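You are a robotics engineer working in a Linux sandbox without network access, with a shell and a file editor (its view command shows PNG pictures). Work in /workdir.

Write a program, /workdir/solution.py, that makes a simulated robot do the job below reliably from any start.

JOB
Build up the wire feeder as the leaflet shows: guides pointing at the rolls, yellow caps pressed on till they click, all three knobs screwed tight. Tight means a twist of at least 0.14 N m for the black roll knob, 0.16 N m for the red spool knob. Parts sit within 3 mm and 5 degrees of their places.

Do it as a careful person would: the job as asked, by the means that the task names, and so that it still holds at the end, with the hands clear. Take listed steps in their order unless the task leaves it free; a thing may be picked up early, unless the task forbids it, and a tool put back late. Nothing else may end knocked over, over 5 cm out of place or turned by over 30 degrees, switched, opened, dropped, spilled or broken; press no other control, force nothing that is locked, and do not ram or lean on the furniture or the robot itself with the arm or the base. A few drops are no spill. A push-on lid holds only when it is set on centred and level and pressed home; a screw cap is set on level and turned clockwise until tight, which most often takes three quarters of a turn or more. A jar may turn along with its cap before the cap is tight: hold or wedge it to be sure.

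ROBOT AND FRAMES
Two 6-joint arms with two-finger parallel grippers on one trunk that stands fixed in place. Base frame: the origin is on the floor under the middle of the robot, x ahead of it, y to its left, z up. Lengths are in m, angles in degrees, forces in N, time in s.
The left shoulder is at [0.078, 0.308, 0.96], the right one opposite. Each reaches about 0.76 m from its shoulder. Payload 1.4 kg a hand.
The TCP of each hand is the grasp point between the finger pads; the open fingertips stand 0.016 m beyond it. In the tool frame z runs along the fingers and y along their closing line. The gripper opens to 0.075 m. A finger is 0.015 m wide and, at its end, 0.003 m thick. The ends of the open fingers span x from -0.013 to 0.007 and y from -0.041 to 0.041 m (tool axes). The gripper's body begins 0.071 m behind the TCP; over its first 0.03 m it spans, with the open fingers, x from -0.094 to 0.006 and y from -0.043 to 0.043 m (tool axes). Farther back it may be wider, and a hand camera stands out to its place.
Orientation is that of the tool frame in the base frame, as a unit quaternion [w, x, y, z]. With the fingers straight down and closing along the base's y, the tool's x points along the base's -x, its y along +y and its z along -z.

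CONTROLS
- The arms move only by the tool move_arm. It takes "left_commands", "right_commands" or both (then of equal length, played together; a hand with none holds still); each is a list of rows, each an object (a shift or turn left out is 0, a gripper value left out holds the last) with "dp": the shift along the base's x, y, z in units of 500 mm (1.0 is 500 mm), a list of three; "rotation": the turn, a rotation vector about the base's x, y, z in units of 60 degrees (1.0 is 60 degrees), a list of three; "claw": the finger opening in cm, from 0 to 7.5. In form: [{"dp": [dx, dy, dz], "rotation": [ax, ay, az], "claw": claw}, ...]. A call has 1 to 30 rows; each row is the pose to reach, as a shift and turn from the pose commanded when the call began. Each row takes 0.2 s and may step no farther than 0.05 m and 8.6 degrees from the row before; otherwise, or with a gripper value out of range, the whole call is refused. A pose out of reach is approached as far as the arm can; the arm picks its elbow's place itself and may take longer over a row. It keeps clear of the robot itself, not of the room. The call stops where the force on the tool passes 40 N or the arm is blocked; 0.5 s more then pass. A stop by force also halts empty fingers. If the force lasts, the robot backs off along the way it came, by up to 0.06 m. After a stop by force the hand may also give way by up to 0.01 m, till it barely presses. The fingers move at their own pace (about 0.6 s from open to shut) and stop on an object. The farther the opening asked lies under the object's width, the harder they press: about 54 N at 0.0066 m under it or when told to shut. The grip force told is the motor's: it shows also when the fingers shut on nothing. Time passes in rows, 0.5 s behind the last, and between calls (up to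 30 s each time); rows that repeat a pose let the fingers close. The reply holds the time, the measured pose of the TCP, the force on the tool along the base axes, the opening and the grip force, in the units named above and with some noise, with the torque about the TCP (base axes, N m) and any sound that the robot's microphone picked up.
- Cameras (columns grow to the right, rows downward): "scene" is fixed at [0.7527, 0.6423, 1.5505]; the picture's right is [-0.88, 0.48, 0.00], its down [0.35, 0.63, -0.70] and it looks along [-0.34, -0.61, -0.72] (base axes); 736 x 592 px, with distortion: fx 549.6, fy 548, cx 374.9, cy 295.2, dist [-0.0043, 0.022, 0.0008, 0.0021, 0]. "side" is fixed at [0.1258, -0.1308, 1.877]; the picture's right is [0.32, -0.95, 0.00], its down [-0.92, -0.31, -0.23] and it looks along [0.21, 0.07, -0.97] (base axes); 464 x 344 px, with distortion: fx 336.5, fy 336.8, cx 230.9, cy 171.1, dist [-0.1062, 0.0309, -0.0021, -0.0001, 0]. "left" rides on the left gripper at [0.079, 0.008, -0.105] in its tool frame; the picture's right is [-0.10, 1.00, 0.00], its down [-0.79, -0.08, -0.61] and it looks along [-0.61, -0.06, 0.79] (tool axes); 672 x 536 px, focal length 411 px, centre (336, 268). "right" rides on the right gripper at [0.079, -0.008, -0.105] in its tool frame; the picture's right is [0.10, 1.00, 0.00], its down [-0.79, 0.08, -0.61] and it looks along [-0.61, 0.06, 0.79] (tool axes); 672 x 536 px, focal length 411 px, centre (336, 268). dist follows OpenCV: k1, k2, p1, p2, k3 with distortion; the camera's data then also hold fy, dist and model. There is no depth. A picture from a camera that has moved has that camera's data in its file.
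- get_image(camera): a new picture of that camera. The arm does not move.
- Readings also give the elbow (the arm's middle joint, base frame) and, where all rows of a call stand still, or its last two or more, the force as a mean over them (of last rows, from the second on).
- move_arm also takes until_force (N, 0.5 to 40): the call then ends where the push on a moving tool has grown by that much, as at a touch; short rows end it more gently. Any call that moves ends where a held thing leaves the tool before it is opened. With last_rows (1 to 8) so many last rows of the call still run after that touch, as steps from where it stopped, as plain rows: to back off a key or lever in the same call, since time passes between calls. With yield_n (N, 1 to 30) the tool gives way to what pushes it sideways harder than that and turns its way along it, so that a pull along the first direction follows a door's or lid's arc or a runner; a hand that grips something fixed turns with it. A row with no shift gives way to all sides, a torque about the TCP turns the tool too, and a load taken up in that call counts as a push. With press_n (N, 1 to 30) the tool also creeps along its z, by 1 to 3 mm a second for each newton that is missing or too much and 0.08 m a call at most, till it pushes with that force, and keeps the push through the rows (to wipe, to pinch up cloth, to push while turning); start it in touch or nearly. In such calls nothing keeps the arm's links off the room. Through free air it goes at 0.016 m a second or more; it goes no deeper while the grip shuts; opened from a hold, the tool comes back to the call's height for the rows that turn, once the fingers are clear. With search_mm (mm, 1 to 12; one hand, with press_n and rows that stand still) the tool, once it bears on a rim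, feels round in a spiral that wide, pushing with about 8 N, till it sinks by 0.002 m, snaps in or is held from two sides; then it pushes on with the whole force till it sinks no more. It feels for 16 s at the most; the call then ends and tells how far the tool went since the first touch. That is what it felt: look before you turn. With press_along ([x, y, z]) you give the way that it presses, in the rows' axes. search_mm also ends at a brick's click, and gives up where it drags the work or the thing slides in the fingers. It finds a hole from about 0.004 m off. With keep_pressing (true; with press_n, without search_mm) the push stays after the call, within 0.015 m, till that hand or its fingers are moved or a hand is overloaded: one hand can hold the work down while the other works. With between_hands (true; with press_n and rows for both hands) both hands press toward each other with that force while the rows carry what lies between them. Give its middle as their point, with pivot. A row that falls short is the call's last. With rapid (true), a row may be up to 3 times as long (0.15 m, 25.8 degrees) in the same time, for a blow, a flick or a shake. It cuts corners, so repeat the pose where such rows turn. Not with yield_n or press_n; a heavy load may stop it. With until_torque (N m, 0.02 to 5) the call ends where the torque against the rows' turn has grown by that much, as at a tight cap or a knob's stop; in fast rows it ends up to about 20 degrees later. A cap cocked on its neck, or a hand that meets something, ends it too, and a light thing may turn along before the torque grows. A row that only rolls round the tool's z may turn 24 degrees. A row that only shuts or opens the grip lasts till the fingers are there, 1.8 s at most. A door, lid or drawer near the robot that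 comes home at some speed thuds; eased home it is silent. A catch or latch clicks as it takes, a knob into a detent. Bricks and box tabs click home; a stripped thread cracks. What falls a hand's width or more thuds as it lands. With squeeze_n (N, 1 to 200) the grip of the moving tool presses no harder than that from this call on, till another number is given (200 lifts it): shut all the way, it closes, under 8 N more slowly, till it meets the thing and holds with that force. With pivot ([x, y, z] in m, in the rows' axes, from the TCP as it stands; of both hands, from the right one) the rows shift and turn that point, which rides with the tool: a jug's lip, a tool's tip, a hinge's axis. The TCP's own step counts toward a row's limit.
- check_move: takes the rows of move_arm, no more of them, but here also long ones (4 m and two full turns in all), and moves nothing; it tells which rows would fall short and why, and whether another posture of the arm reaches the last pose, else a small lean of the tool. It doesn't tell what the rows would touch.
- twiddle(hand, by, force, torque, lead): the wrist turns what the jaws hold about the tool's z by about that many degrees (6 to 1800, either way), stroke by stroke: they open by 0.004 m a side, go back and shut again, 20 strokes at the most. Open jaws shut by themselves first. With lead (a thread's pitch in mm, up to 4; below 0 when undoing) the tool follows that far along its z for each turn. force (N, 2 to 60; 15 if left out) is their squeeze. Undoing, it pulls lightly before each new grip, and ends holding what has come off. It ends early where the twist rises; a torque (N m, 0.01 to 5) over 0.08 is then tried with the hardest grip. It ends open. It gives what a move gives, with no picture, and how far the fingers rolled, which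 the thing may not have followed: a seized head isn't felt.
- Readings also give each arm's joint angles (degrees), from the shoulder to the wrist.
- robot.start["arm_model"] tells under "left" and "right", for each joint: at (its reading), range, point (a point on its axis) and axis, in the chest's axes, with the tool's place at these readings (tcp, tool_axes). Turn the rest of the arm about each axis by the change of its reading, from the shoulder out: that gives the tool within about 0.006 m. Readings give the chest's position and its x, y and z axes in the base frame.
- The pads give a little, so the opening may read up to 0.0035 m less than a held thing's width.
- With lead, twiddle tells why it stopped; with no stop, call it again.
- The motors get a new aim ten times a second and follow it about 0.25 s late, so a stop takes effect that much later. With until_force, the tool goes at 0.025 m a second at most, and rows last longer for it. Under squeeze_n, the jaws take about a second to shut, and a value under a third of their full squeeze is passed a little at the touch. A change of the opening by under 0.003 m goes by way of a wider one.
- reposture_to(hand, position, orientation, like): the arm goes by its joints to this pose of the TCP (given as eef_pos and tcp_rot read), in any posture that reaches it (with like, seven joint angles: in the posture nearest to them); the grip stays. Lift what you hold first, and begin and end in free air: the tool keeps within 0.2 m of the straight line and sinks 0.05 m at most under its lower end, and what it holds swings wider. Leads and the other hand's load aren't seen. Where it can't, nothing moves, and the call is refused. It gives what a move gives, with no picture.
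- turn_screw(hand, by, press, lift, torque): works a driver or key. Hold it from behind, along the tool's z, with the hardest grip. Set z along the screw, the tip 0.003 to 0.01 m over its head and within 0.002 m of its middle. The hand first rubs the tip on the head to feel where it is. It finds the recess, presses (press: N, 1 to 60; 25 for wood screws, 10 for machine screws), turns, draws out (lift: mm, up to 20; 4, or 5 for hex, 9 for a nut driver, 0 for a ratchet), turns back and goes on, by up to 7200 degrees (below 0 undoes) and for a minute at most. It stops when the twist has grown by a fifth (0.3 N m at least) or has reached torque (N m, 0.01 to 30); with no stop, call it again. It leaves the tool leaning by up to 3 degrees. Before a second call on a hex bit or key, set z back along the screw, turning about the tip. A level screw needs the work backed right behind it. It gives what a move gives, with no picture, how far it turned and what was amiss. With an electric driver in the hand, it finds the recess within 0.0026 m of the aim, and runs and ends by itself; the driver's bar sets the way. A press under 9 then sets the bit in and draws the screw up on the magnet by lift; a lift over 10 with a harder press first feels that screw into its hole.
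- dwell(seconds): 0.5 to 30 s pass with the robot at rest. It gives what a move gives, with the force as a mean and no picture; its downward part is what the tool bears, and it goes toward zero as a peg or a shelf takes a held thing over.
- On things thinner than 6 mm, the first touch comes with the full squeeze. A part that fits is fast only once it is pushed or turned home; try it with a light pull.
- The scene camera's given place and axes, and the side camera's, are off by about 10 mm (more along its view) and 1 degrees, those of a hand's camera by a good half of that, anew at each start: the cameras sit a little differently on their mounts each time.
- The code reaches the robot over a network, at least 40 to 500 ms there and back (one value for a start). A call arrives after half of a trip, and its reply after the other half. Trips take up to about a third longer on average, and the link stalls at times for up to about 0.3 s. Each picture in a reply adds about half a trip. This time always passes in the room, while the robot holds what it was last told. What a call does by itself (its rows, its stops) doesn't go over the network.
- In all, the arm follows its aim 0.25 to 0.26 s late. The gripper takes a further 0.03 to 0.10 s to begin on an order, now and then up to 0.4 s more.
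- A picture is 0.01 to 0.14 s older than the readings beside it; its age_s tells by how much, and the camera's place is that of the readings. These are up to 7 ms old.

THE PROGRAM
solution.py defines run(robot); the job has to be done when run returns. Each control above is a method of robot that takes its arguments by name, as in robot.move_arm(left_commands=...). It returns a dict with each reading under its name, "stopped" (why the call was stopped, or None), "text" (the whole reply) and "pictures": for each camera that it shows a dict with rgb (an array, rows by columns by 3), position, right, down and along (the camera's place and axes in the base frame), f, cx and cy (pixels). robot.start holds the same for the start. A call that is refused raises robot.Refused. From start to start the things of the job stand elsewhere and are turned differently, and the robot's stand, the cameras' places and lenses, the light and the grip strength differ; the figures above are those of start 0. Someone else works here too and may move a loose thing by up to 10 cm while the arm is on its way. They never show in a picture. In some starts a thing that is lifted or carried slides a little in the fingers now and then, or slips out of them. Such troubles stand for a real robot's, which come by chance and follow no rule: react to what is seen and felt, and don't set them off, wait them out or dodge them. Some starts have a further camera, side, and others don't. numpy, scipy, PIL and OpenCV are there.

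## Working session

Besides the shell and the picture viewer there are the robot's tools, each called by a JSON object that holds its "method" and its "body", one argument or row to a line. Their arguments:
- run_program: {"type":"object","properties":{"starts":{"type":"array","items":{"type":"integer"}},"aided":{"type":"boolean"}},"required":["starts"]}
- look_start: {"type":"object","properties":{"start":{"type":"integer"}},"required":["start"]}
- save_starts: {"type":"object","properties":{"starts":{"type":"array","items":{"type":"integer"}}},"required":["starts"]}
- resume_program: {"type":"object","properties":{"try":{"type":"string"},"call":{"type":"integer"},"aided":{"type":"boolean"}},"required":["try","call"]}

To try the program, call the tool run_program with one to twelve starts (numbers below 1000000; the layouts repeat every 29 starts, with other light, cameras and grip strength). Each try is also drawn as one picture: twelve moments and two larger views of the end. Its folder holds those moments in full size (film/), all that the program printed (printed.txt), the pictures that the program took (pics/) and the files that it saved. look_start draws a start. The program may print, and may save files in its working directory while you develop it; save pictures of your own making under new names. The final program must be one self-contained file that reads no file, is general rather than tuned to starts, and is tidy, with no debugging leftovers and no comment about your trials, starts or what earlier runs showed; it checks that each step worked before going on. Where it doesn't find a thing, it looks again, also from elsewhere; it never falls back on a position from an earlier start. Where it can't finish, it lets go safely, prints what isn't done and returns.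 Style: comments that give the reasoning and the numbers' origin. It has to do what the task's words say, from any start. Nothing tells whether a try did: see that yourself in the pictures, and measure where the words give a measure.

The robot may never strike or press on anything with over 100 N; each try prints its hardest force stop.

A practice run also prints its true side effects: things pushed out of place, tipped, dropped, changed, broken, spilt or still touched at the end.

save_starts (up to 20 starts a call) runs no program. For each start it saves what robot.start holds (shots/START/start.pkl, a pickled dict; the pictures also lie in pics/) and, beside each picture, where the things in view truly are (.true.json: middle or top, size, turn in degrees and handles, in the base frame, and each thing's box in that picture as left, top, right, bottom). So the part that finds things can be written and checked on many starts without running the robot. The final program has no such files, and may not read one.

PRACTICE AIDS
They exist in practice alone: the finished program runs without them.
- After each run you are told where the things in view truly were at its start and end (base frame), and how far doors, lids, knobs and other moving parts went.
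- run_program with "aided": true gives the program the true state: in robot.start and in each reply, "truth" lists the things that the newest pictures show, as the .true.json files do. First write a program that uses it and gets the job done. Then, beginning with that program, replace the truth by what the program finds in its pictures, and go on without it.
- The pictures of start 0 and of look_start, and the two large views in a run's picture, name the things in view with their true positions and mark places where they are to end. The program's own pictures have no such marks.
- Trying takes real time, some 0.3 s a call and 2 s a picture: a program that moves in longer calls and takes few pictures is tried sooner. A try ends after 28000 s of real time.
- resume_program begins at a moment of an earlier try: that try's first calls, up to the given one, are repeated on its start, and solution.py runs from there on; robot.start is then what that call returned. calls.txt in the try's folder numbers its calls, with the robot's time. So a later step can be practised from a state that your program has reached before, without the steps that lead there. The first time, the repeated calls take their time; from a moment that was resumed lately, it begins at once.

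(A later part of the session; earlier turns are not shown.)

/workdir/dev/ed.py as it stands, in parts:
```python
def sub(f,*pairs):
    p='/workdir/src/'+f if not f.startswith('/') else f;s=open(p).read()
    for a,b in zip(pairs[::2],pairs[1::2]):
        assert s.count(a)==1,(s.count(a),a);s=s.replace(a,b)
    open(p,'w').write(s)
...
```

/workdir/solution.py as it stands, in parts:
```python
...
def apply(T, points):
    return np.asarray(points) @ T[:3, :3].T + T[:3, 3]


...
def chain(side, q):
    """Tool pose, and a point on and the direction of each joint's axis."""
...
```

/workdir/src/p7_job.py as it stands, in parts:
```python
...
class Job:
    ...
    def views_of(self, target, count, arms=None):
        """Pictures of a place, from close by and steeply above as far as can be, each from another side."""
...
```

```bash
cd /workdir; sed -n 222,257p src/p7_job.py; cat src/p4_vision.py
```

```text
        bench, kind = self.bench, seat.kind
        place = apply(bench.seated(seat), kind.middle)
        for arm, pic in self.views_of(place, 3 if norm((place - self.last_seen)[:2]) < 0.02 else 0):
            part = self.on_seat(arm, pic, seat)
            if self.is_placed(part, seat):
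                bench.loose = [other for other in bench.loose if norm((other.middle - place)[:2]) > 0.01]
                return True
            self.take_stock(pic, kind)
            if part:
                bench.loose = [other for other in bench.loose if norm(other.middle - part.middle) > 0.02] + [part]
        views = itertools.chain(self.views_of(np.r_[self.last_seen[:2], bench.table + 0.02], 2), *map(self.survey, self.workers))
        while bench.short_of(kind) and (view := next(views, None)):
            self.take_stock(view[1], kind)
        # These views also show what the plate hides from the surveys.
        views = itertools.chain(*(self.views_of(apply(bench.plate, (x, 0.04, 0)), 2) for x in (-0.1, 0.1)))
        while bench.short_of(kind) and (view := next(views, None)):
            self.align(*view)
            self.take_stock(view[1], kind)
            if bench.short_of(kind):
                bench.loose += self.fallen_on_plate(view[1], kind)
        return False

    def fallen_on_plate(self, pic, kind):
        """Seeks a part on the plate. A grey one doesn't stand out there, so its edges are tried all over."""
        bench, parts = self.bench, []
        places = apply(bench.plate, np.array(list(itertools.product(range(-150, 151, 30), range(-60, 61, 30), [0]))) * MM)
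        for tipped in (False, True):
            if kind.colour == GREY:
                parts += [sight(pic, kind, resting(kind, place, tipped), 17 * MM, GREY) for place in places
                          if pic.inside(pic.pixels(apply(inv(pic.T), place)))]
            else:
                parts += spot_parts(pic, [kind], bench.plate[2, 3], bench.over_plate, tipped)
        parts = [part for part in parts if part.score > 0.55 and bench.part_room(part, shift(z=4 * MM) @ part.T) > -MM]
        trace("on plate", [(round(part.score, 2), (part.middle / MM).round(), round(tilt_of(part.T) / DEG)) for part in parts])
        return sorted(parts, key=likelihood)[-1:]



# ----------------------------------------------------------------------- vision
# `view` always is the pose of a shape in the frame of the camera.

class Picture:
    """An undistorted picture; T is the camera's pose in the base frame."""

    def __init__(self, data):
        self.rgb, self.f = np.ascontiguousarray(data["rgb"]), data["f"]
        # Pixel centres are at whole numbers here and at halves in the camera's data.
        self.centre = np.array([data["cx"], data["cy"]]) - 0.5
        self.size = np.array(self.rgb.shape[1::-1])
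        if "dist" in data:
            given, square = (np.array([[self.f, 0, self.centre[0]], [0, fy, self.centre[1]], [0, 0, 1]])
                             for fy in (data["fy"], self.f))
            self.rgb = cv2.undistort(self.rgb, given, np.array(data["dist"]), None, square)
        axes = np.array([data["right"], data["down"], data["along"]]).T
        self.T = pose(Rotation.from_matrix(axes).as_matrix(), data["position"])
        self.smooth = cv2.GaussianBlur(self.rgb.astype(np.float32), (0, 0), 0.7)
        self.gradient = [cv2.Scharr(self.smooth, -1, *order) / 32 for order in ((1, 0), (0, 1))]
        self.in_front = []      # (shape, view) of known things that may hide others
        self.maps = {}

    def pixels(self, points):
        return points[..., :2] / np.maximum(points[..., 2:], MM) * self.f + self.centre

    def inside(self, uv, border=3):
        return ((uv > border) & (uv < self.size - 1 - border)).all(-1)

    def rays(self, uv):
        xy = (np.asarray(uv) - self.centre) / self.f
        return np.concatenate([xy, np.ones_like(xy[..., :1])], -1)

    def on_level(self, uv, z):
        """Where the rays through these pixels meet the level plane at height z."""
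        rays = self.rays(uv) @ self.T[:3, :3].T
        return self.T[:3, 3] + rays * (z - self.T[2, 3]) / np.minimum(rays[..., 2:], -0.01)

    def edges_across(self, uv, normals, reach):
        """Offsets and weights of the four clearest edges along each normal."""
        steps = np.arange(-reach, reach + 1.0)
        grid = (uv[:, None] + steps[:, None] * normals[:, None]).astype(np.float32)
        gx, gy = (cv2.remap(g, grid, None, cv2.INTER_CUBIC) for g in self.gradient)
        nx, ny = normals[:, 0, None, None], normals[:, 1, None, None]
        across, along = norm(gx * nx + gy * ny), norm(gy * nx - gx * ny)
        a, b, c = across[:, :-2], across[:, 1:-1], across[:, 2:]
        # An edge counts only as far as it runs the way of the model's edge.
        strength = np.where((b > a) & (b >= c), np.maximum(b - 1.5 * along[:, 1:-1], 0), 0)
        offset = steps[1:-1] + 0.5 * (a - c) / np.minimum(a - 2 * b + c, -1e-6)
        best = np.argsort(-strength, 1)[:, :4]
        strength, offset = (np.take_along_axis(v, best, 1) for v in (strength, offset))
        # Three grey levels a pixel is just clear of the cameras' grain.
        weight = strength ** 2 / (strength ** 2 + 9) * np.sqrt(strength / (strength[:, :1] + 1e-6))
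        return np.clip(offset, -reach, reach), weight

    def edge_maps(self, shrink):
        """For eight directions, how much each pixel stands out as an edge of that direction."""
        if shrink not in self.maps:
            small = cv2.resize(self.smooth, None, fx=1 / shrink, fy=1 / shrink, interpolation=cv2.INTER_AREA)
            gx, gy = (cv2.Scharr(small, -1, *order) / 32 for order in ((1, 0), (0, 1)))
            xx, xy, yy = (np.einsum("ijk,ijk->ij", *pair) for pair in ((gx, gx), (gx, gy), (gy, gy)))
            turns = np.arange(8, dtype=np.float32) * np.float32(np.pi / 8)
            across = [np.sqrt(np.abs(c * c * xx + 2 * c * s * xy + s * s * yy))
                      for c, s in zip(np.cos(turns), np.sin(turns))]
            edges = [1 - 16 / (16 + np.maximum(across[k] - across[k - 4], 0) ** 2) for k in range(8)]
            self.maps[shrink] = np.array([cv2.GaussianBlur(e, (0, 0), 1.2) - cv2.blur(e, (17, 17)) / 2 for e in edges])
        return self.maps[shrink]

    @cached_property
    def colours(self):
        """The class of each pixel, by the log ratios red/green and blue/green, which shadows leave alone."""
        log = np.log(cv2.GaussianBlur(self.smooth, (0, 0), 0.8) + 8)
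        tint = log[..., ::2] - log[..., 1:2]
        # The table is the commonest pale green. Whatever the colour cast, grey lies (0.15, 0.10) from it.
        counts, red, blue = np.histogram2d(*tint[::3, ::3].reshape(-1, 2).T, 16, [(-0.23, -0.07), (-0.24, -0.06)],
                                           weights=self.smooth[::3, ::3, 1].ravel() ** 2)
        i, j = np.unravel_index(cv2.blur(counts, (3, 3)).argmax(), counts.shape)
        tint = tint - (red[i:i + 2].mean(), blue[j:j + 2].mean())
        colours = np.where(norm(tint) < 0.08, TABLE, GREY)
        tint = tint - (0.15, 0.10)
        hue, vivid = np.arctan2(tint[..., 1], tint[..., 0]), norm(tint) > 0.4
        for colour, angle in ((GREEN, -146), (YELLOW, -76), (RED, -8), (BLUE, 138)):
            colours[vivid & (np.abs(wrap(hue - angle * DEG)) < 34 * DEG)] = colour
        return colours

    def silhouette(self, things):
        """The pixels that these (shape, view) cover."""
        mask = np.zeros(self.size[::-1], np.uint8)
        for shape, view in things:
            for _, _, corners in shape.solids:
                points = apply(view, corners)
                if points[:, 2].min() > 0.005:
                    cv2.fillConvexPoly(mask, cv2.convexHull(np.round(self.pixels(points)).astype(np.int32)), 1)
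        return mask


def edge_points(pic, shape, view):
    """Indices, pixels and normals of the shape's edge points that show in the picture."""
    i = shape.visible(inv(view)[:3, 3])
    points = apply(view, shape.points[i])
    i = i[(points[:, 2] > 0.03) & pic.inside(pic.pixels(points))]
    for other, other_view in pic.in_front:
        back = inv(other_view)
        i = i[~other.hides(back[:3, 3], apply(back @ view, shape.points[i]), 0.7 * MM)]
    points = apply(view, shape.points[i])
    uv = pic.pixels(points)
    along = unit(pic.pixels(points + shape.along[i] @ view[:3, :3].T * 1e-4) - uv)
    return i, uv, np.c_[-along[:, 1], along[:, 0]]


class Fit:
    """Pulls a shape's edges onto those in the picture, from coarse to fine.

    `spread` is the uncertainty of the guess (shift and turn in the shape's frame),
    `blurs` the capture ranges in pixels. Gives view, its information matrix, and
    score: the share of the edge points that found an edge.
    """

    def __init__(self, pic, shape, guess, spread, blurs=(3, 1.5, 0.8)):
        self.view, self.information, self.score, self.count = guess, np.zeros((6, 6)), 0.0, 0
        prior = np.diag(1 / np.square(spread))
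        for blur in blurs:
            i, uv, normals = edge_points(pic, shape, self.view)
            if len(i) < 12:
                return
            offsets, weights = pic.edges_across(uv, normals, int(2.5 * blur + 3))
            for _ in range(5):
                points = apply(self.view, shape.points[i])
                misses = offsets - ((pic.pixels(points) - uv) * normals).sum(1)[:, None]
                votes = weights * np.exp(-0.5 * (misses / blur) ** 2)
                total = votes.sum(1)
                miss, found = (votes * misses).sum(1) / (total + 1e-9), total / (total + 0.25)
                pull = np.c_[normals, -(normals * points[:, :2]).sum(1) / points[:, 2]]
                pull = pull * pic.f / points[:, 2:] @ self.view[:3, :3]
                J = np.c_[pull, np.cross(shape.points[i], pull)]
                weighted = J.T * found / (1.5 * blur) ** 2
                step = np.linalg.solve(weighted @ J + prior,
                                       weighted @ miss - prior @ untwist(inv(guess) @ self.view))
                self.view = self.view @ twist(step)
        self.information, self.score, self.count = weighted @ J, found.mean() / 0.8, len(i)


def spread(across, up, tilt, turn):
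    """Uncertainty of a pose, given in mm and degrees."""
    return np.array([across * MM, across * MM, up * MM, tilt * DEG, tilt * DEG, turn * DEG])


def slide(pic, shape, view, radius, normal):
    """Shifts a guess by up to `radius`, within the plane of that normal, to where its edges match best."""
    i, uv, normals = edge_points(pic, shape, view)
    if len(i) < 12:
        return 0.0, view
    middle = apply(view, shape.points[i].mean(0))
    shrink = 2 if pic.f / middle[2] * MM > 1.8 else 1
    reach, every = int(radius * pic.f / middle[2] / shrink) + 1, len(i) // 150 + 1
    maps, steps = pic.edge_maps(shrink), np.arange(-reach, reach + 1)
    u, v = ((uv[::every] + 0.5) / shrink).astype(int).T[..., None, None]
    direction = np.round(np.arctan2(normals[::every, 1], normals[::every, 0]) * 8 / np.pi).astype(int) % 8
    match = maps[direction[:, None, None], np.clip(v + steps[:, None], 0, maps.shape[1] - 1),
                 np.clip(u + steps, 0, maps.shape[2] - 1)].mean(0)
    dv, du = np.unravel_index(match.argmax(), match.shape)
    ray = pic.rays(pic.pixels(middle) + shrink * steps[[du, dv]])
    return match.max(), shift(*(ray * (middle @ normal) / (ray @ normal) - middle)) @ view


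def match_part(pic, kind, guesses, radius, doubt, ground=None):
    """The best fit of a part within `radius` of any of the guessed views. Without a ground, it is in the hand."""
    normal = np.array([0, 0, 1]) if ground is None else pic.T[2, :3]
    slid = sorted((slide(pic, kind.shape, view, radius, normal) for view in guesses), key=lambda s: -s[0])
    fits = []
    for _, view in slid:
        steps = [untwist(inv(fit.view) @ view) for fit in fits]
        if len(fits) < 5 and all(norm(s[:3]) > 2 * MM or norm(s[3:]) > doubt[3:].max() * 2 for s in steps):
            fits.append(Fit(pic, kind.shape, view, doubt))
    fit = max(fits, key=lambda fit: fit.score if ground is None else judge(pic, kind, fit, ground))
    if kind.detailed and pic.f / fit.view[2, 3] * MM > 1.6:
        fit = max((Fit(pic, kind.detailed, fit.view @ spin(turn * DEG), doubt, (1.5, 1.2, 1, 0.8))
                   for turn in (range(-12, 13, 2) if kind is PINION else range(-4, 5, 2))), key=lambda fit: fit.score)
    return fit


def set_on(kind, R, place):
    """The pose of a part so turned, with its middle over the place and its lowest point level with it."""
    return pose(R, place - np.r_[(R @ kind.middle)[:2], (kind.shape.corners @ R[2]).min()])


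@lru_cache(None)
def falls(kind):
    """The ways a part can have tipped over: onto each face of its hull above which its middle stays."""
    faces, turns = ConvexHull(kind.shape.corners).equations, {}
    for face in faces:
        foot = np.r_[kind.middle - (face @ np.r_[kind.middle, 1]) * face[:3], 1]
        tilt, side = np.arccos(np.clip(-face[2], -1, 1)), np.arctan2(face[1], face[0])
        # Rolls and spool are alike both ways up, and the guides are too slim to land on their heads.
        if (faces @ foot).max() < 1e-6 and 15 < tilt / DEG < (175 if kind in (ROLL, SPOOL, *GUIDES) else 181):
            turns[round(tilt / (10 * DEG)), round(side / (90 * DEG)) % 4 * (kind.period >= 180)] = ry(tilt) @ rz(-side)
    return list(turns.values())


def resting(kind, place, tipped=False):
    """The poses in which a part can rest with its middle over this place."""
    turns = itertools.product(ANY, falls(kind)) if tipped else itertools.product(range(0, kind.period, 15), [np.eye(3)])
    return [set_on(kind, rz(heading * DEG) @ R, place) for heading, R in turns]


class Sighting:
    """A loose part: how well it matched, its kind and pose, and how far off the camera was."""

    def __init__(self, score, kind, T, distance):
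        self.score, self.kind, self.T, self.range = score, kind, T, distance
        self.middle = apply(T, kind.middle)


def judge(pic, kind, fit, ground):
    """A fit's score, lessened as far as the part's colour fails to fill its outline and end there."""
    free = pic.silhouette(pic.in_front) == 0
    outline = pic.silhouette([(kind.shape, fit.view)])
    band = int(4 * MM * pic.f / max(fit.view[2, 3], 0.05)) + 2
    near, far = (cv2.dilate(outline, np.ones((2 * r + 1, 2 * r + 1))) for r in (2, band))
    inside, around, own = (outline > 0) & free, (far > near) & free, pic.colours == kind.colour
    table = around & (pic.colours == TABLE)
    if (own & inside).sum() < 20 or not around.any():
        return 0.0
    if table.any():
        shade = np.log((np.median(pic.smooth[own & inside]) + 8) / (np.median(pic.smooth[table]) + 8))
        if not kind.shade[0] < shade < kind.shade[1]:
            return 0.0
    filled = 0.5 if kind in (ROLL, SPOOL) else 0.8      # these show the table or wire too
    shown = fit.count / len((kind.shape.visible(inv(fit.view)[:3, 3])))
    apart = 0.8 if kind.colour == ground else (1 - own[around].mean()) ** 2
    return fit.score * min(1, own[inside].mean() / filled) * apart * min(1, 0.5 + shown)


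def sight(pic, kind, poses, radius, ground=TABLE):
    """The part as it is best matched within `radius` of one of these poses, on a ground of that colour."""
    fit = match_part(pic, kind, [inv(pic.T) @ T for T in poses], radius, spread(4, 2, 0.5, 10), ground)
    return Sighting(judge(pic, kind, fit, ground), kind, pic.T @ fit.view, norm(fit.view[:3, 3]))


def spot_parts(pic, kinds, z, within, tipped=False):
    """Parts of these kinds that rest at height z, at places for which `within` holds."""
    hidden = cv2.dilate(pic.silhouette(pic.in_front), np.ones((7, 7)))
    sightings = []
    for colour in {kind.colour for kind in kinds}:
        mask = ((pic.colours == colour) & (hidden == 0)).astype(np.uint8)
        mask = cv2.morphologyEx(mask, cv2.MORPH_OPEN, np.ones((2, 2)))
        outlines, nesting = cv2.findContours(mask, cv2.RETR_CCOMP, cv2.CHAIN_APPROX_SIMPLE)
        for n, outline in enumerate(outlines):
            blob = cv2.moments(cv2.convexHull(outline))
            if blob["m00"] < 60 or nesting[0, n, 3] >= 0:
                continue
            uv, rivals = np.array([blob["m10"], blob["m01"]]) / blob["m00"], []
            for kind in (kind for kind in kinds if kind.colour == colour):
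                place = pic.on_level(uv, z + kind.middle[2]) - kind.middle
                poses, sightline = resting(kind, place, tipped), pic.T[:3, 3] - place
                corners = pic.pixels(apply(inv(pic.T) @ poses[0], kind.shape.corners))
                # A far or grazing view tells too little of where a thing is.
                clear = norm(sightline) < (0.75 if unit(sightline)[2] > np.sin(20 * DEG) else 0.25)
                if clear and within(place) and 0.35 < blob["m00"] / cv2.contourArea(cv2.convexHull(np.float32(corners))) < 2:
                    rivals.append(sight(pic, kind, poses, 4 * MM + kind.radius / 3))
            for best in sorted(rivals, key=lambda part: part.score)[-1:]:
                # What the picture's border cuts off may be the corner of anything.
                best.score *= 1 if pic.inside(outline, 1).all() else 0.76
                sightings.append(best)
    return sightings


def find_plate(pic, z):
    """Finds the plate by its three black sockets in a row and the black spool seat.

    z, the height of its top, need only be roughly right: the scale is fitted too.
    """
    log, grey = np.log(pic.smooth.mean(2) + 10), (pic.colours == GREY).astype(np.float32)
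    size = int(0.045 * pic.f / (pic.T[2, 3] - z)) | 1
    darkness = cv2.GaussianBlur(cv2.morphologyEx(log, cv2.MORPH_BLACKHAT, np.ones((size, size))), (0, 0), size / 10)
    darkness *= cv2.blur(grey, (size, size)) ** 2
    peaks = (darkness == cv2.dilate(darkness, np.ones((size // 2, size // 2)))) & (darkness > 0.2)
    spots = pic.on_level(np.argwhere(peaks)[:, ::-1], z)
    dark = np.array([(*xy, 4) for xy in (*SOCKETS, SPINDLE)]) * MM
    bare = np.array([(x, y, 0) for x in (-145, -60, -35, 125, 150) for y in (-50, 55)]) * MM
    beside = np.array([(x, y, -42) for x in (-120, 0, 120) for y in (-115, 115)] + [(-215, 40, -42), (215, 40, -42)]) * MM
    evidence = ((dark, 2 * np.minimum(darkness, 0.5)), (bare, grey - 2 * darkness), (beside, pic.colours == TABLE))
    guesses = []
    for (a, b), (i, j) in itertools.product(itertools.permutations(spots[norm(spots[:, :2]) < 0.9], 2),
                                            ((0, 1), (0, 2), (1, 2))):
        scale = norm(dark[j] - dark[i]) / norm(b - a)
        if 0.8 < scale < 1.25:
            socket = pic.T[:3, 3] + scale * (a - pic.T[:3, 3])
            view = inv(pic.T) @ pose(rz(np.arctan2(*(b - a)[1::-1])), socket) @ shift(*-dark[i])
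            total = 0
            for points, image in evidence:
                u, v = np.clip(np.round(pic.pixels(apply(view, points))), 0, pic.size - 1).astype(int).T
                total += image[v, u].mean()
            guesses.append((total, view))
    guesses.sort(key=lambda guess: -guess[0])
    fits = [Fit(pic, PLATE, view, spread(15, 20, 3, 3), (8, 6, 4, 3, 2, 1.2, 0.8)) for _, view in guesses[:5]]
    return max(fits, key=lambda fit: fit.score, default=None)


def find_leaflet(pic, plate):
    """Fits the outline of the leaflet, which stands on the table somewhere behind the plate."""
    views = [inv(pic.T) @ plate @ shift(x, 0.17, -PLATE_HEIGHT) @ spin(turn * DEG)
             for x in (-0.1, 0, 0.1) for turn in range(-30, 31, 2)]
    slid = sorted((slide(pic, LEAFLET, view, 0.07, pic.T[2, :3]) for view in views), key=lambda s: -s[0])
    return max((Fit(pic, LEAFLET, view, spread(10, 1, 0.3, 2)) for _, view in slid[:8]),
               key=lambda fit: fit.score * np.sqrt(fit.count))
```

```bash
cd /workdir; cat src/p1_geometry.py src/p2_shapes.py src/p3_models.py
```

```text
import contextlib
import itertools
from collections import namedtuple
from functools import cached_property, lru_cache

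import cv2
import numpy as np
from scipy.spatial import ConvexHull
from scipy.spatial.transform import Rotation

MM = 0.001
DEG = np.pi / 180
SIDES = ("left", "right")


# ---------------------------------------------------------------- rigid motions

def rx(a):
    c, s = np.cos(a), np.sin(a)
    return np.array([[1, 0, 0], [0, c, -s], [0, s, c]])


def ry(a):
    c, s = np.cos(a), np.sin(a)
    return np.array([[c, 0, s], [0, 1, 0], [-s, 0, c]])


def rz(a):
    c, s = np.cos(a), np.sin(a)
    return np.array([[c, -s, 0], [s, c, 0], [0, 0, 1]])


def pose(R=np.eye(3), p=(0, 0, 0)):
    T = np.eye(4)
    T[:3, :3], T[:3, 3] = R, p
    return T


def shift(x=0.0, y=0.0, z=0.0):
    return pose(p=(x, y, z))


def spin(a):
    return pose(rz(a))


def inv(T):
    return pose(T[:3, :3].T, -T[:3, :3].T @ T[:3, 3])


def apply(T, points):
    return np.asarray(points) @ T[:3, :3].T + T[:3, 3]


def rotvec(R):
    return Rotation.from_matrix(R).as_rotvec()


def twist(x):
    """Pose from six numbers: a shift and a rotation vector."""
    return pose(cv2.Rodrigues(np.array(x[3:], float))[0], x[:3])


def untwist(T):
    return np.r_[T[:3, 3], rotvec(T[:3, :3])]


def adjoint(T):
    """Carries a small twist from frame T into T's parent frame."""
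    R = T[:3, :3]
    return np.block([[R, np.cross(T[:3, 3], R.T).T], [np.zeros((3, 3)), R]])


def norm(v):
    return np.linalg.norm(v, axis=-1)


def unit(v):
    return v / np.maximum(norm(v), 1e-12)[..., None]


def wrap(a, period=2 * np.pi):
    return (a + period / 2) % period - period / 2


def yaw_of(T):
    return np.arctan2(T[1, 0], T[0, 0])


def tilt_of(T):
    return np.arccos(np.clip(T[2, 2], -1, 1))


# ------------------------------------------------------------------- kinematics
# Lengths and axes are those of robot.start["arm_model"], whose third joint is
# locked. Joints here: swing, shoulder, elbow, wrist pitch, wrist yaw, roll.
# The limits are the model's ranges less 2 degrees. The elbow is also kept 6 degrees
# short of straight, and from bringing the hand too near the arm's own base.

BASE = {"left": np.array([0.06, 0.3, 0.96]), "right": np.array([0.06, -0.3, 0.96])}
LINKS = np.array([[0.02, 0, 0], [0, 0, 0.264], [0.245, 0, 0.06],
                  [0, 0, -0.074], [0, 0, 0], [-0.044, 0, -0.1663]])
AXES = (2, 1, 1, 1, 0, 2)
LOWER = np.array([-140, -88, -70, -178, -88, -118]) * DEG
UPPER = np.array([140, 118, 60, -2, 88, 118]) * DEG
FINGERS_DOWN = np.diag([-1.0, 1, -1])


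def leaning(heading, pitch):
    """The tool's orientation with the fingers swung out from straight down by `pitch` degrees."""
    return rz(heading) @ ry(-pitch * DEG) @ FINGERS_DOWN


def chain(side, q):
    """Tool pose, and a point on and the direction of each joint's axis."""
    R, p, points, axes = np.eye(3), BASE[side], [], []
    for angle, axis, link in zip(q, AXES, LINKS):
        points.append(p)
        axes.append(R[:, axis])
        R = R @ (rx, ry, rz)[axis](angle)
        p = p + R @ link
    return pose(R @ FINGERS_DOWN, p), np.array(points), np.array(axes)


def fk(side, q):
    return chain(side, q)[0]


def jacobian(side, q):
    T, points, axes = chain(side, q)
    return np.vstack([np.cross(axes, T[:3, 3] - points).T, axes.T])


def limited(q):
    """The posture within the limits. Shoulder and wrist make up for an elbow that is held back."""
    return np.clip(q + max(0, LOWER[2] - q[2]) * np.array([0, -0.5, 1, -0.5, 0, 0]), LOWER - DEG, UPPER + DEG)


def ik(side, T):
    """Elbow-up joints nearest to a tool pose, and how much reach is left to spare."""
    R = T[:3, :3] @ FINGERS_DOWN
    wrist = T[:3, 3] - R @ LINKS[5] - BASE[side]
    swing = np.arctan2(wrist[1], wrist[0])
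    M = rz(-swing) @ R
    pitch = np.arctan2(M[0, 2], M[2, 2])
    x, _, z = rz(-swing) @ wrist - ry(pitch) @ LINKS[3] - LINKS[0]
    d, a, b = np.hypot(x, z), norm(LINKS[1]), norm(LINKS[2])
    spare, d = a + b - d, np.clip(d, 0.05, a + b - 1e-6)
    shoulder = np.arctan2(x, z) - np.arccos((a * a + d * d - b * b) / (2 * a * d))
    elbow = (np.pi - np.arccos((a * a + b * b - d * d) / (2 * a * b))
             - np.arctan2(LINKS[2, 0], LINKS[2, 2]))
    return np.array([swing, shoulder, elbow, pitch - shoulder - elbow,
                     np.arcsin(-M[1, 2]), np.arctan2(M[1, 0], M[1, 1])]), spare


# ----------------------------------------------------------------------- shapes

def ring(r, z, x=0, y=0, n=32):
    """Polygon whose mean radius is r."""
    a = np.arange(n) * 2 * np.pi / n
    r *= 1 + (np.pi / n) ** 2 / 3
    return np.c_[x + r * np.cos(a), y + r * np.sin(a), np.full(n, z)]


def rect(x0, x1, y0, y1, z):
    return np.array([[x0, y0, z], [x1, y0, z], [x1, y1, z], [x0, y1, z]], float)


def toothed(n, root, tip, root_half, tip_half, z):
    tooth = np.array([[root, -root_half, z], [tip, -tip_half, z],
                      [tip, tip_half, z], [root, root_half, z]])
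    return np.vstack([tooth @ rz(k * 2 * np.pi / n).T for k in range(n)])


class Shape:
    """Convex solids (given in mm) with points sampled along their edges."""

    def __init__(self, spacing=1.0):
        self.spacing, self.rows, self.solids = spacing, [], []

    def _edge(self, a, b, normal1, normal2, sharp, owner, spacing=None):
        n = max(1, round(norm(b - a) / (spacing or self.spacing)))
        points = a + (np.arange(n)[:, None] + 0.5) / n * (b - a)
        rest = np.r_[unit(b - a), normal1, normal2, sharp, owner]
        self.rows.append(np.c_[points * MM, np.tile(rest, (n, 1))])

    def solid(self, low, high, edges=True, creases=True, foot=True):
        """Solid between two polygons. Without creases only its outline shows."""
        n, owner = len(low), len(self.solids)
        low2, high2 = np.roll(low, -1, 0), np.roll(high, -1, 0)
        walls = unit(np.cross(low2 - low + high2 - high, high - low))
        up = unit(np.cross(high[1] - high[0], high[2] - high[1]))
        normals, corners = np.vstack([walls, up, -up]), np.vstack([low, high]) * MM
        self.solids.append((normals, (corners @ normals.T).max(0), corners))
        for i in range(n if edges else 0):
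            self._edge(high[i], high2[i], walls[i], up, creases, owner)
            self._edge(low[i], high[i], walls[i], walls[i - 1], creases and n < 9, owner)
            if foot:
                self._edge(low[i], low2[i], walls[i], -up, creases, owner)
        return self

    def cylinder(self, r, z0, z1, x=0, y=0, n=32, **how):
        return self.solid(ring(r, z0, x, y, n), ring(r, z1, x, y, n), **how)

    def box(self, x0, x1, y0, y1, z0, z1, **how):
        return self.solid(rect(x0, x1, y0, y1, z0), rect(x0, x1, y0, y1, z1), **how)

    def nose(self, r0, r1, x0, x1, z):
        """A cone or cylinder that lies along x."""
        R = ry(np.sign(x1 - x0) * np.pi / 2)
        return self.solid(ring(r0, 0, n=16) @ R.T + (x0, 0, z), ring(r1, 0, n=16) @ R.T + (x1, 0, z))

    def line(self, points, normal=(0, 0, 1), spacing=None):
        """An edge on a face, seen from the side to which `normal` points."""
            self._edge(a, b, normal, normal, True, -1, spacing)
        return self

    def loop(self, points, **how):
        return self.line(np.vstack([points, points[:1]]), **how)

    def done(self):
        rows = np.vstack(self.rows)
        self.points, self.along = rows[:, :3], rows[:, 3:6]
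        self.normal1, self.normal2 = rows[:, 6:9], rows[:, 9:12]
        self.sharp, self.owner = rows[:, 12] > 0, rows[:, 13]
        self.corners = np.vstack([corners for _, _, corners in self.solids])
        return self

    def hides(self, eye, points, grow, owner=-1):
        """Which of the points lie behind one of the solids, grown by `grow`."""
        hidden = np.zeros(len(points), bool)
        distance, rays = norm(points - eye), unit(points - eye)
        for k, (normals, offsets, corners) in enumerate(self.solids):
            middle = corners.mean(0)
            radius = norm(corners - middle).max() + 2 * abs(grow)
            near = norm(middle - eye) ** 2 - (rays @ (middle - eye)) ** 2 < radius ** 2
            i = np.flatnonzero(near & ~hidden & (owner != k))
            if len(i):
                slope = rays[i] @ normals.T + 1e-12
                t = (offsets + grow - normals @ eye) / slope
                enter, leave = np.where(slope < 0, t, 0).max(1), np.where(slope > 0, t, 9).min(1)
                hidden[i] = enter < np.minimum(leave, distance[i] - 0.2 * MM)
        return hidden

    def visible(self, eye):
        """Indices of the edge points that show from `eye`: outlines and creases."""
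        sight = eye - self.points
        front1, front2 = (sight * self.normal1).sum(1) > 0, (sight * self.normal2).sum(1) > 0
        i = np.flatnonzero((front1 != front2) | (front1 & self.sharp))
        return i[~self.hides(eye, self.points[i], -0.05 * MM, self.owner[i])]

    def distance(self, points, limit=0.03):
        """Lower bound on each point's distance from the shape, up to `limit`; negative inside."""
        result = np.full(len(points), limit)
        for normals, offsets, corners in self.solids:
            near = ((points > corners.min(0) - limit) & (points < corners.max(0) + limit)).all(1)
            if near.any():
                result[near] = np.minimum(result[near], (points[near] @ normals.T - offsets).max(1))
        return result


# ------------------------------------------------------- the feeder and its parts
# Sizes are in mm, measured by fitting these shapes to close-up pictures.
# Plate frame: origin in the middle of its top, x along the wire from the spool
# to the outlet, y from the pinion towards the pressure arms.
# Part frames: origin at the foot of the part, on the axis on which it is fitted.

DOWN = (0, 0, -1)
PLATE_HEIGHT = 42 * MM
SOCKETS = ((-23, -11.15), (55, -11.15), (133, -11.15))
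SHAFT = (55, -44.5)
STUDS = ((19, -26.7), (91, -26.7))
ARM_SEATS = ((19, 22.3), (91, 22.3))
LONG_PINS = tuple((x - 20, y) for x, y in ARM_SEATS)
SPINDLE = (-108, 21.4)


def plate_shape():
    s = Shape(1.5).box(-170, 170, -80, 80, -42, -0.5, edges=False)
    s.box(-193, 193, -12, 12, -42, -35, edges=False)       # the two lugs that bolt it down
    s.loop(rect(-168, 168, -78, 78, 0), spacing=4)
    for x, y in itertools.product((-160, 160), (-70, 70)):
        s.loop(ring(3.3, 0.3, x, y, 16))
    for x, y in SOCKETS:
        s.box(x - 10.1, x + 10.1, y - 10.1, y + 10.1, 0, 7, creases=False)
    s.box(SHAFT[0] - 3.75, SHAFT[0] + 3.75, SHAFT[1] - 3.75, SHAFT[1] + 3.75, 0, 15.4)
    posts = [(19.8, 0, 3, *SPINDLE, 64), (7.9, 3, 46.5, *SPINDLE, 32), (4.7, 46.5, 60.3, *SPINDLE, 24)]
    for stud, (x, y) in zip(STUDS, ARM_SEATS):
        posts += [(3.9, 0, 30, *stud, 24), (3.9, 0, 33.3, x - 20, y, 24), (3.9, 0, 15.4, x + 20, y, 24)]
    for post in posts:
        s.cylinder(*post, creases=False)
    return s.done()


def leaflet_shape(lean=30.8 * DEG):
    """An A3 sheet that leans back on its stand; origin in the middle of its lower edge."""
    y, z = 302.5 * np.sin(lean), 302.5 * np.cos(lean)
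    s = Shape(6).solid(rect(-212, 212, 0, y + 2, 0), rect(-212, 212, y, y + 2, z), edges=False)
    outline = np.array([(-212, 0, 0), (212, 0, 0), (212, y, z), (-212, y, z)])
    return s.loop(outline, normal=(0, -np.cos(lean), np.sin(lean))).done()


def trunk_shape():
    """The beam that carries the arms, as large as check_move takes it, and their bases. In the base frame."""
    s = Shape()
    for y in range(-432, 432, 108):
        s.box(-60, 162, y, y + 108, 815, 895, edges=False)
    for x, y, _ in BASE.values():
        s.cylinder(50, 895, 1010, x / MM, y / MM, 12)
    return s.done()


def finger_shape(opening):
    """The two fingers in the tool frame, with the outline that the hand's camera sees."""
    outline = np.array([(6.7, 20.6, -43.2), (6.5, 7.6, -11.4), (6.3, 2.7, 16.4),
                        (5.4, 0.05, 16.4), (-6.8, -0.3, 13.9), (-44.3, 1.7, -28.2)])
    s, half = Shape(), opening / MM / 2
    for sign in (-1, 1):
        points = (outline + (0, half, 0)) * (1, sign, 1)
        s.line(points if half > 20 else points[:4], normal=(1, 0, 0))
        sections = [rect(back, 6.5, *sorted((sign * half, sign * (half + thick))), z)
                    for back, thick, z in ((-82, 30, -71), (-30, 7.6, -11.4), (-6, 2.7, 16.4))]
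        for low, high in zip(sections, sections[1:]):
            s.solid(low, high, edges=False)
    return s.done()


def guide_shape(*back):
    return Shape().box(-6.8, 6.8, -6.8, 6.8, 0.1, 31.8).nose(4.3, 1.1, 7, 19, 14).nose(*back, 14).done()


def arm_shape():
    s = Shape().box(-29, 29, -10, 10, 0, 24.4).box(-8, 8, -29.2, -10, 20.5, 24.4)
    s.cylinder(11, 9.1, 18.3, 0, -22).loop(ring(3.85, 24.8, 0, -22))
    return s.loop(ring(4.35, 24.4, -20, 0)).loop(ring(4.35, 24.4, 20, 0)).done()


def spool_shape():
    s = Shape(1.5).cylinder(50, 0, 3, n=96).cylinder(44, 3, 42, n=48).cylinder(50, 42, 45, n=96)
    s.loop(ring(28.85, 45, n=64)).loop(ring(11.2, 45)).loop(ring(8.25, 45))
    for k, y in itertools.product(range(3), (-1.2, 1.2)):
        s.line(np.array([(12, y, 45), (28, y, 45)]) @ rz(k * 120 * DEG).T, spacing=0.7)
    return s.done()


def gear_shape(teeth, hub, height, hole, detailed):
    """Module 1. Teeth would trap a rough guess, so the first fit uses a plain disc."""
    r = teeth / 2
    s = Shape().cylinder(r + 0.3, 0, 7.9, edges=not detailed, creases=False)
    s.cylinder(hub, 8, height).loop(hole + (0, 0, height), spacing=0.5).loop(hole, normal=DOWN, spacing=0.5)
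    if detailed:
        s.loop(toothed(teeth, r - 1.15, r + 1, 1.05, 0.45, 8), spacing=2)
    return s.done()


def star_knob_shape():
    s = Shape().cylinder(17.8, 0, 3).cylinder(16, 3, 19.7, edges=False)
    s.loop(ring(5.3, 19.8), spacing=0.5).loop(ring(5.3, 0), normal=DOWN)
    return s.loop(toothed(8, 14.1, 17.8, 3.7, 2, 19.8)).done()


class Kind:
    """A kind of part.

    colour and shade: its class of pixels, and for grey ones the range of its log brightness
    against the table's. period: the turn in degrees after which it looks the same (1: round).
    holds: (headings of the hand, width, lowest place for the fingertips, x, y).
    """

    def __init__(self, name, shape, colour, period, holds, shade=(-9, 9), detailed=None):
        self.name, self.shape, self.colour, self.period = name, shape, colour, period
        self.holds, self.shade, self.detailed = holds, shade, detailed
        self.height, self.radius = shape.corners[:, 2].max(), norm(shape.corners[:, :2]).max()
        self.middle = np.array([0, 0, self.height / 2])


TABLE, GREY, GREEN, YELLOW, RED, BLUE = range(6)
ANY = range(0, 360, 15)
GUIDE_HOLDS = [((0, 180), 14, 15, 0, 0), ((90, 270), 14, 22, 0, 0)]
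PINION_SIZES = 36, 9.9, 20, rect(-4.3, 4.3, -4.3, 4.3, 0)
GEAR_SIZES = 44, 10.8, 19.1, ring(4.3, 0)

PLATE, LEAFLET, TRUNK = plate_shape(), leaflet_shape(), trunk_shape()
INLET = Kind("white inlet guide", guide_shape(5.4, 5.4, -7, -14), GREY, 360, GUIDE_HOLDS, (0, 9))
MIDDLE = Kind("green middle guide", guide_shape(4.3, 1.1, -7, -19), GREEN, 180, GUIDE_HOLDS)
OUTLET = Kind("brass outlet guide", guide_shape(5.4, 5.4, -7, -14), YELLOW, 360, GUIDE_HOLDS)
PINION = Kind("brass pinion", gear_shape(*PINION_SIZES, False), YELLOW, 90, [(ANY, 20, 10, 0, 0)],
              detailed=gear_shape(*PINION_SIZES, True))
GEAR = Kind("grey drive gear", gear_shape(*GEAR_SIZES, False), GREY, 1, [(ANY, 22, 10, 0, 0)], (-0.8, 0.2),
            detailed=gear_shape(*GEAR_SIZES, True))
ROLL = Kind("steel feed roll", Shape().cylinder(15, 0, 12).loop(ring(11.3, 12)).done(), GREY, 1,
            [(ANY, 30, 2.5, 0, 0)], (-0.5, 9))
KNOB = Kind("black roll knob", Shape().cylinder(12.7, 0, 21.5).loop(ring(4.3, 0), normal=DOWN).done(), GREY, 1,
            [(ANY, 26, 7, 0, 0)], (-9, -0.6))
LEVER = Kind("red pressure arm", arm_shape(), RED, 360,
             [((90, 270), 58, 11, 0, y) for y in (0, -5)] + [((0, 180), 20, 13, x, 0) for x in (-20, 20)])
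CAP = Kind("yellow pivot cap", Shape().cylinder(7.9, 0, 13.8).solid(ring(7.9, 13.8), ring(6.1, 16.5), foot=False)
           .loop(ring(4.3, 0), normal=DOWN).done(), YELLOW, 1, [(ANY, 16, 3.5, 0, 0)])
# The spool is wider than the jaws: one finger takes its rim, the other the tube in its middle.
SPOOL = Kind("blue wire spool", spool_shape(), BLUE, 120,
             [((a + 90, a + 270), 61.2, 35, *(rz(a * DEG) @ (19.4, 0, 0))[:2]) for a in (0, 120, 240)])
STAR_KNOB = Kind("red spool knob", star_knob_shape(), RED, 45, [(ANY, 35, 7, 0, 0)])
GUIDES, KNOBS = (INLET, MIDDLE, OUTLET), (KNOB, STAR_KNOB)
WEIGHTS = {SPOOL: 2.2}      # N, from the sag of the arm; the other parts are too light to matter
HOLLOWS = {SPOOL: (-15,), STAR_KNOB: (4,), GEAR: (3,), ROLL: (0,)}      # where a fingertip dips in, beyond the axis
KINDS = INLET, MIDDLE, OUTLET, PINION, GEAR, ROLL, KNOB, LEVER, CAP, SPOOL, STAR_KNOB

# The leaflet's steps in their order. turn: the part's heading on the plate, which may differ by
# any multiple of `any_turn`. Heights: the part's foot when home, the mouth at which it must be
# lined up, and the top of whatever it has to pass on the way there.
Seat = namedtuple("Seat", "kind xy turn any_turn foot mouth top")
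SEATS = [Seat(INLET, SOCKETS[0], 0, 360, 0, 7, 7), Seat(MIDDLE, SOCKETS[1], 0, 180, 0, 7, 7),
         Seat(OUTLET, SOCKETS[2], 180, 360, 0, 7, 7), Seat(PINION, SHAFT, 0, 90, 0, 16, 16),
         *(Seat(GEAR, xy, 0, 15, 0, 31, 31) for xy in STUDS),
         *(Seat(ROLL, xy, 0, 15, 8, 19.5, 31) for xy in STUDS),
         *(Seat(KNOB, xy, 0, 15, 20, 31, 31) for xy in STUDS),
         *(Seat(LEVER, xy, 0, 360, 0, 34, 34) for xy in ARM_SEATS),
         *(Seat(CAP, xy, 0, 15, 25.5, 34, 34) for xy in LONG_PINS),
         Seat(SPOOL, SPINDLE, 0, 15, 3, 47, 60.3), Seat(STAR_KNOB, SPINDLE, 0, 15, 48, 60.3, 60.3)]
```

```bash
cd /workdir/dev; python - <<'E'
from ed import *
sub('p7_job.py','''        views = itertools.chain(*(self.views_of(apply(bench.plate, (x, 0.04, 0)), 2) for x in (-0.1, 0.1)))''',
'''        quarters = apply(bench.plate, list(itertools.product((-0.1, 0.1), (0.04, -0.04), [0])))
        views = itertools.chain(*(self.views_of(quarter, 2) for quarter in quarters))''')
E
python build.py harness.py; cp -r ../src src_v4; grep -c . ../solution.py; cat ed.py
```

```text
1782
def sub(f,*pairs):
    p='/workdir/src/'+f if not f.startswith('/') else f;s=open(p).read()
    for a,b in zip(pairs[::2],pairs[1::2]):
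        assert s.count(a)==1,(s.count(a),a);s=s.replace(a,b)
    open(p,'w').write(s)
def between(f,a,b,new):
    p='/workdir/src/'+f;s=open(p).read();i=s.index(a);j=s.index(b,i) if b else len(s);open(p,'w').write(s[:i]+new+s[j:])
```

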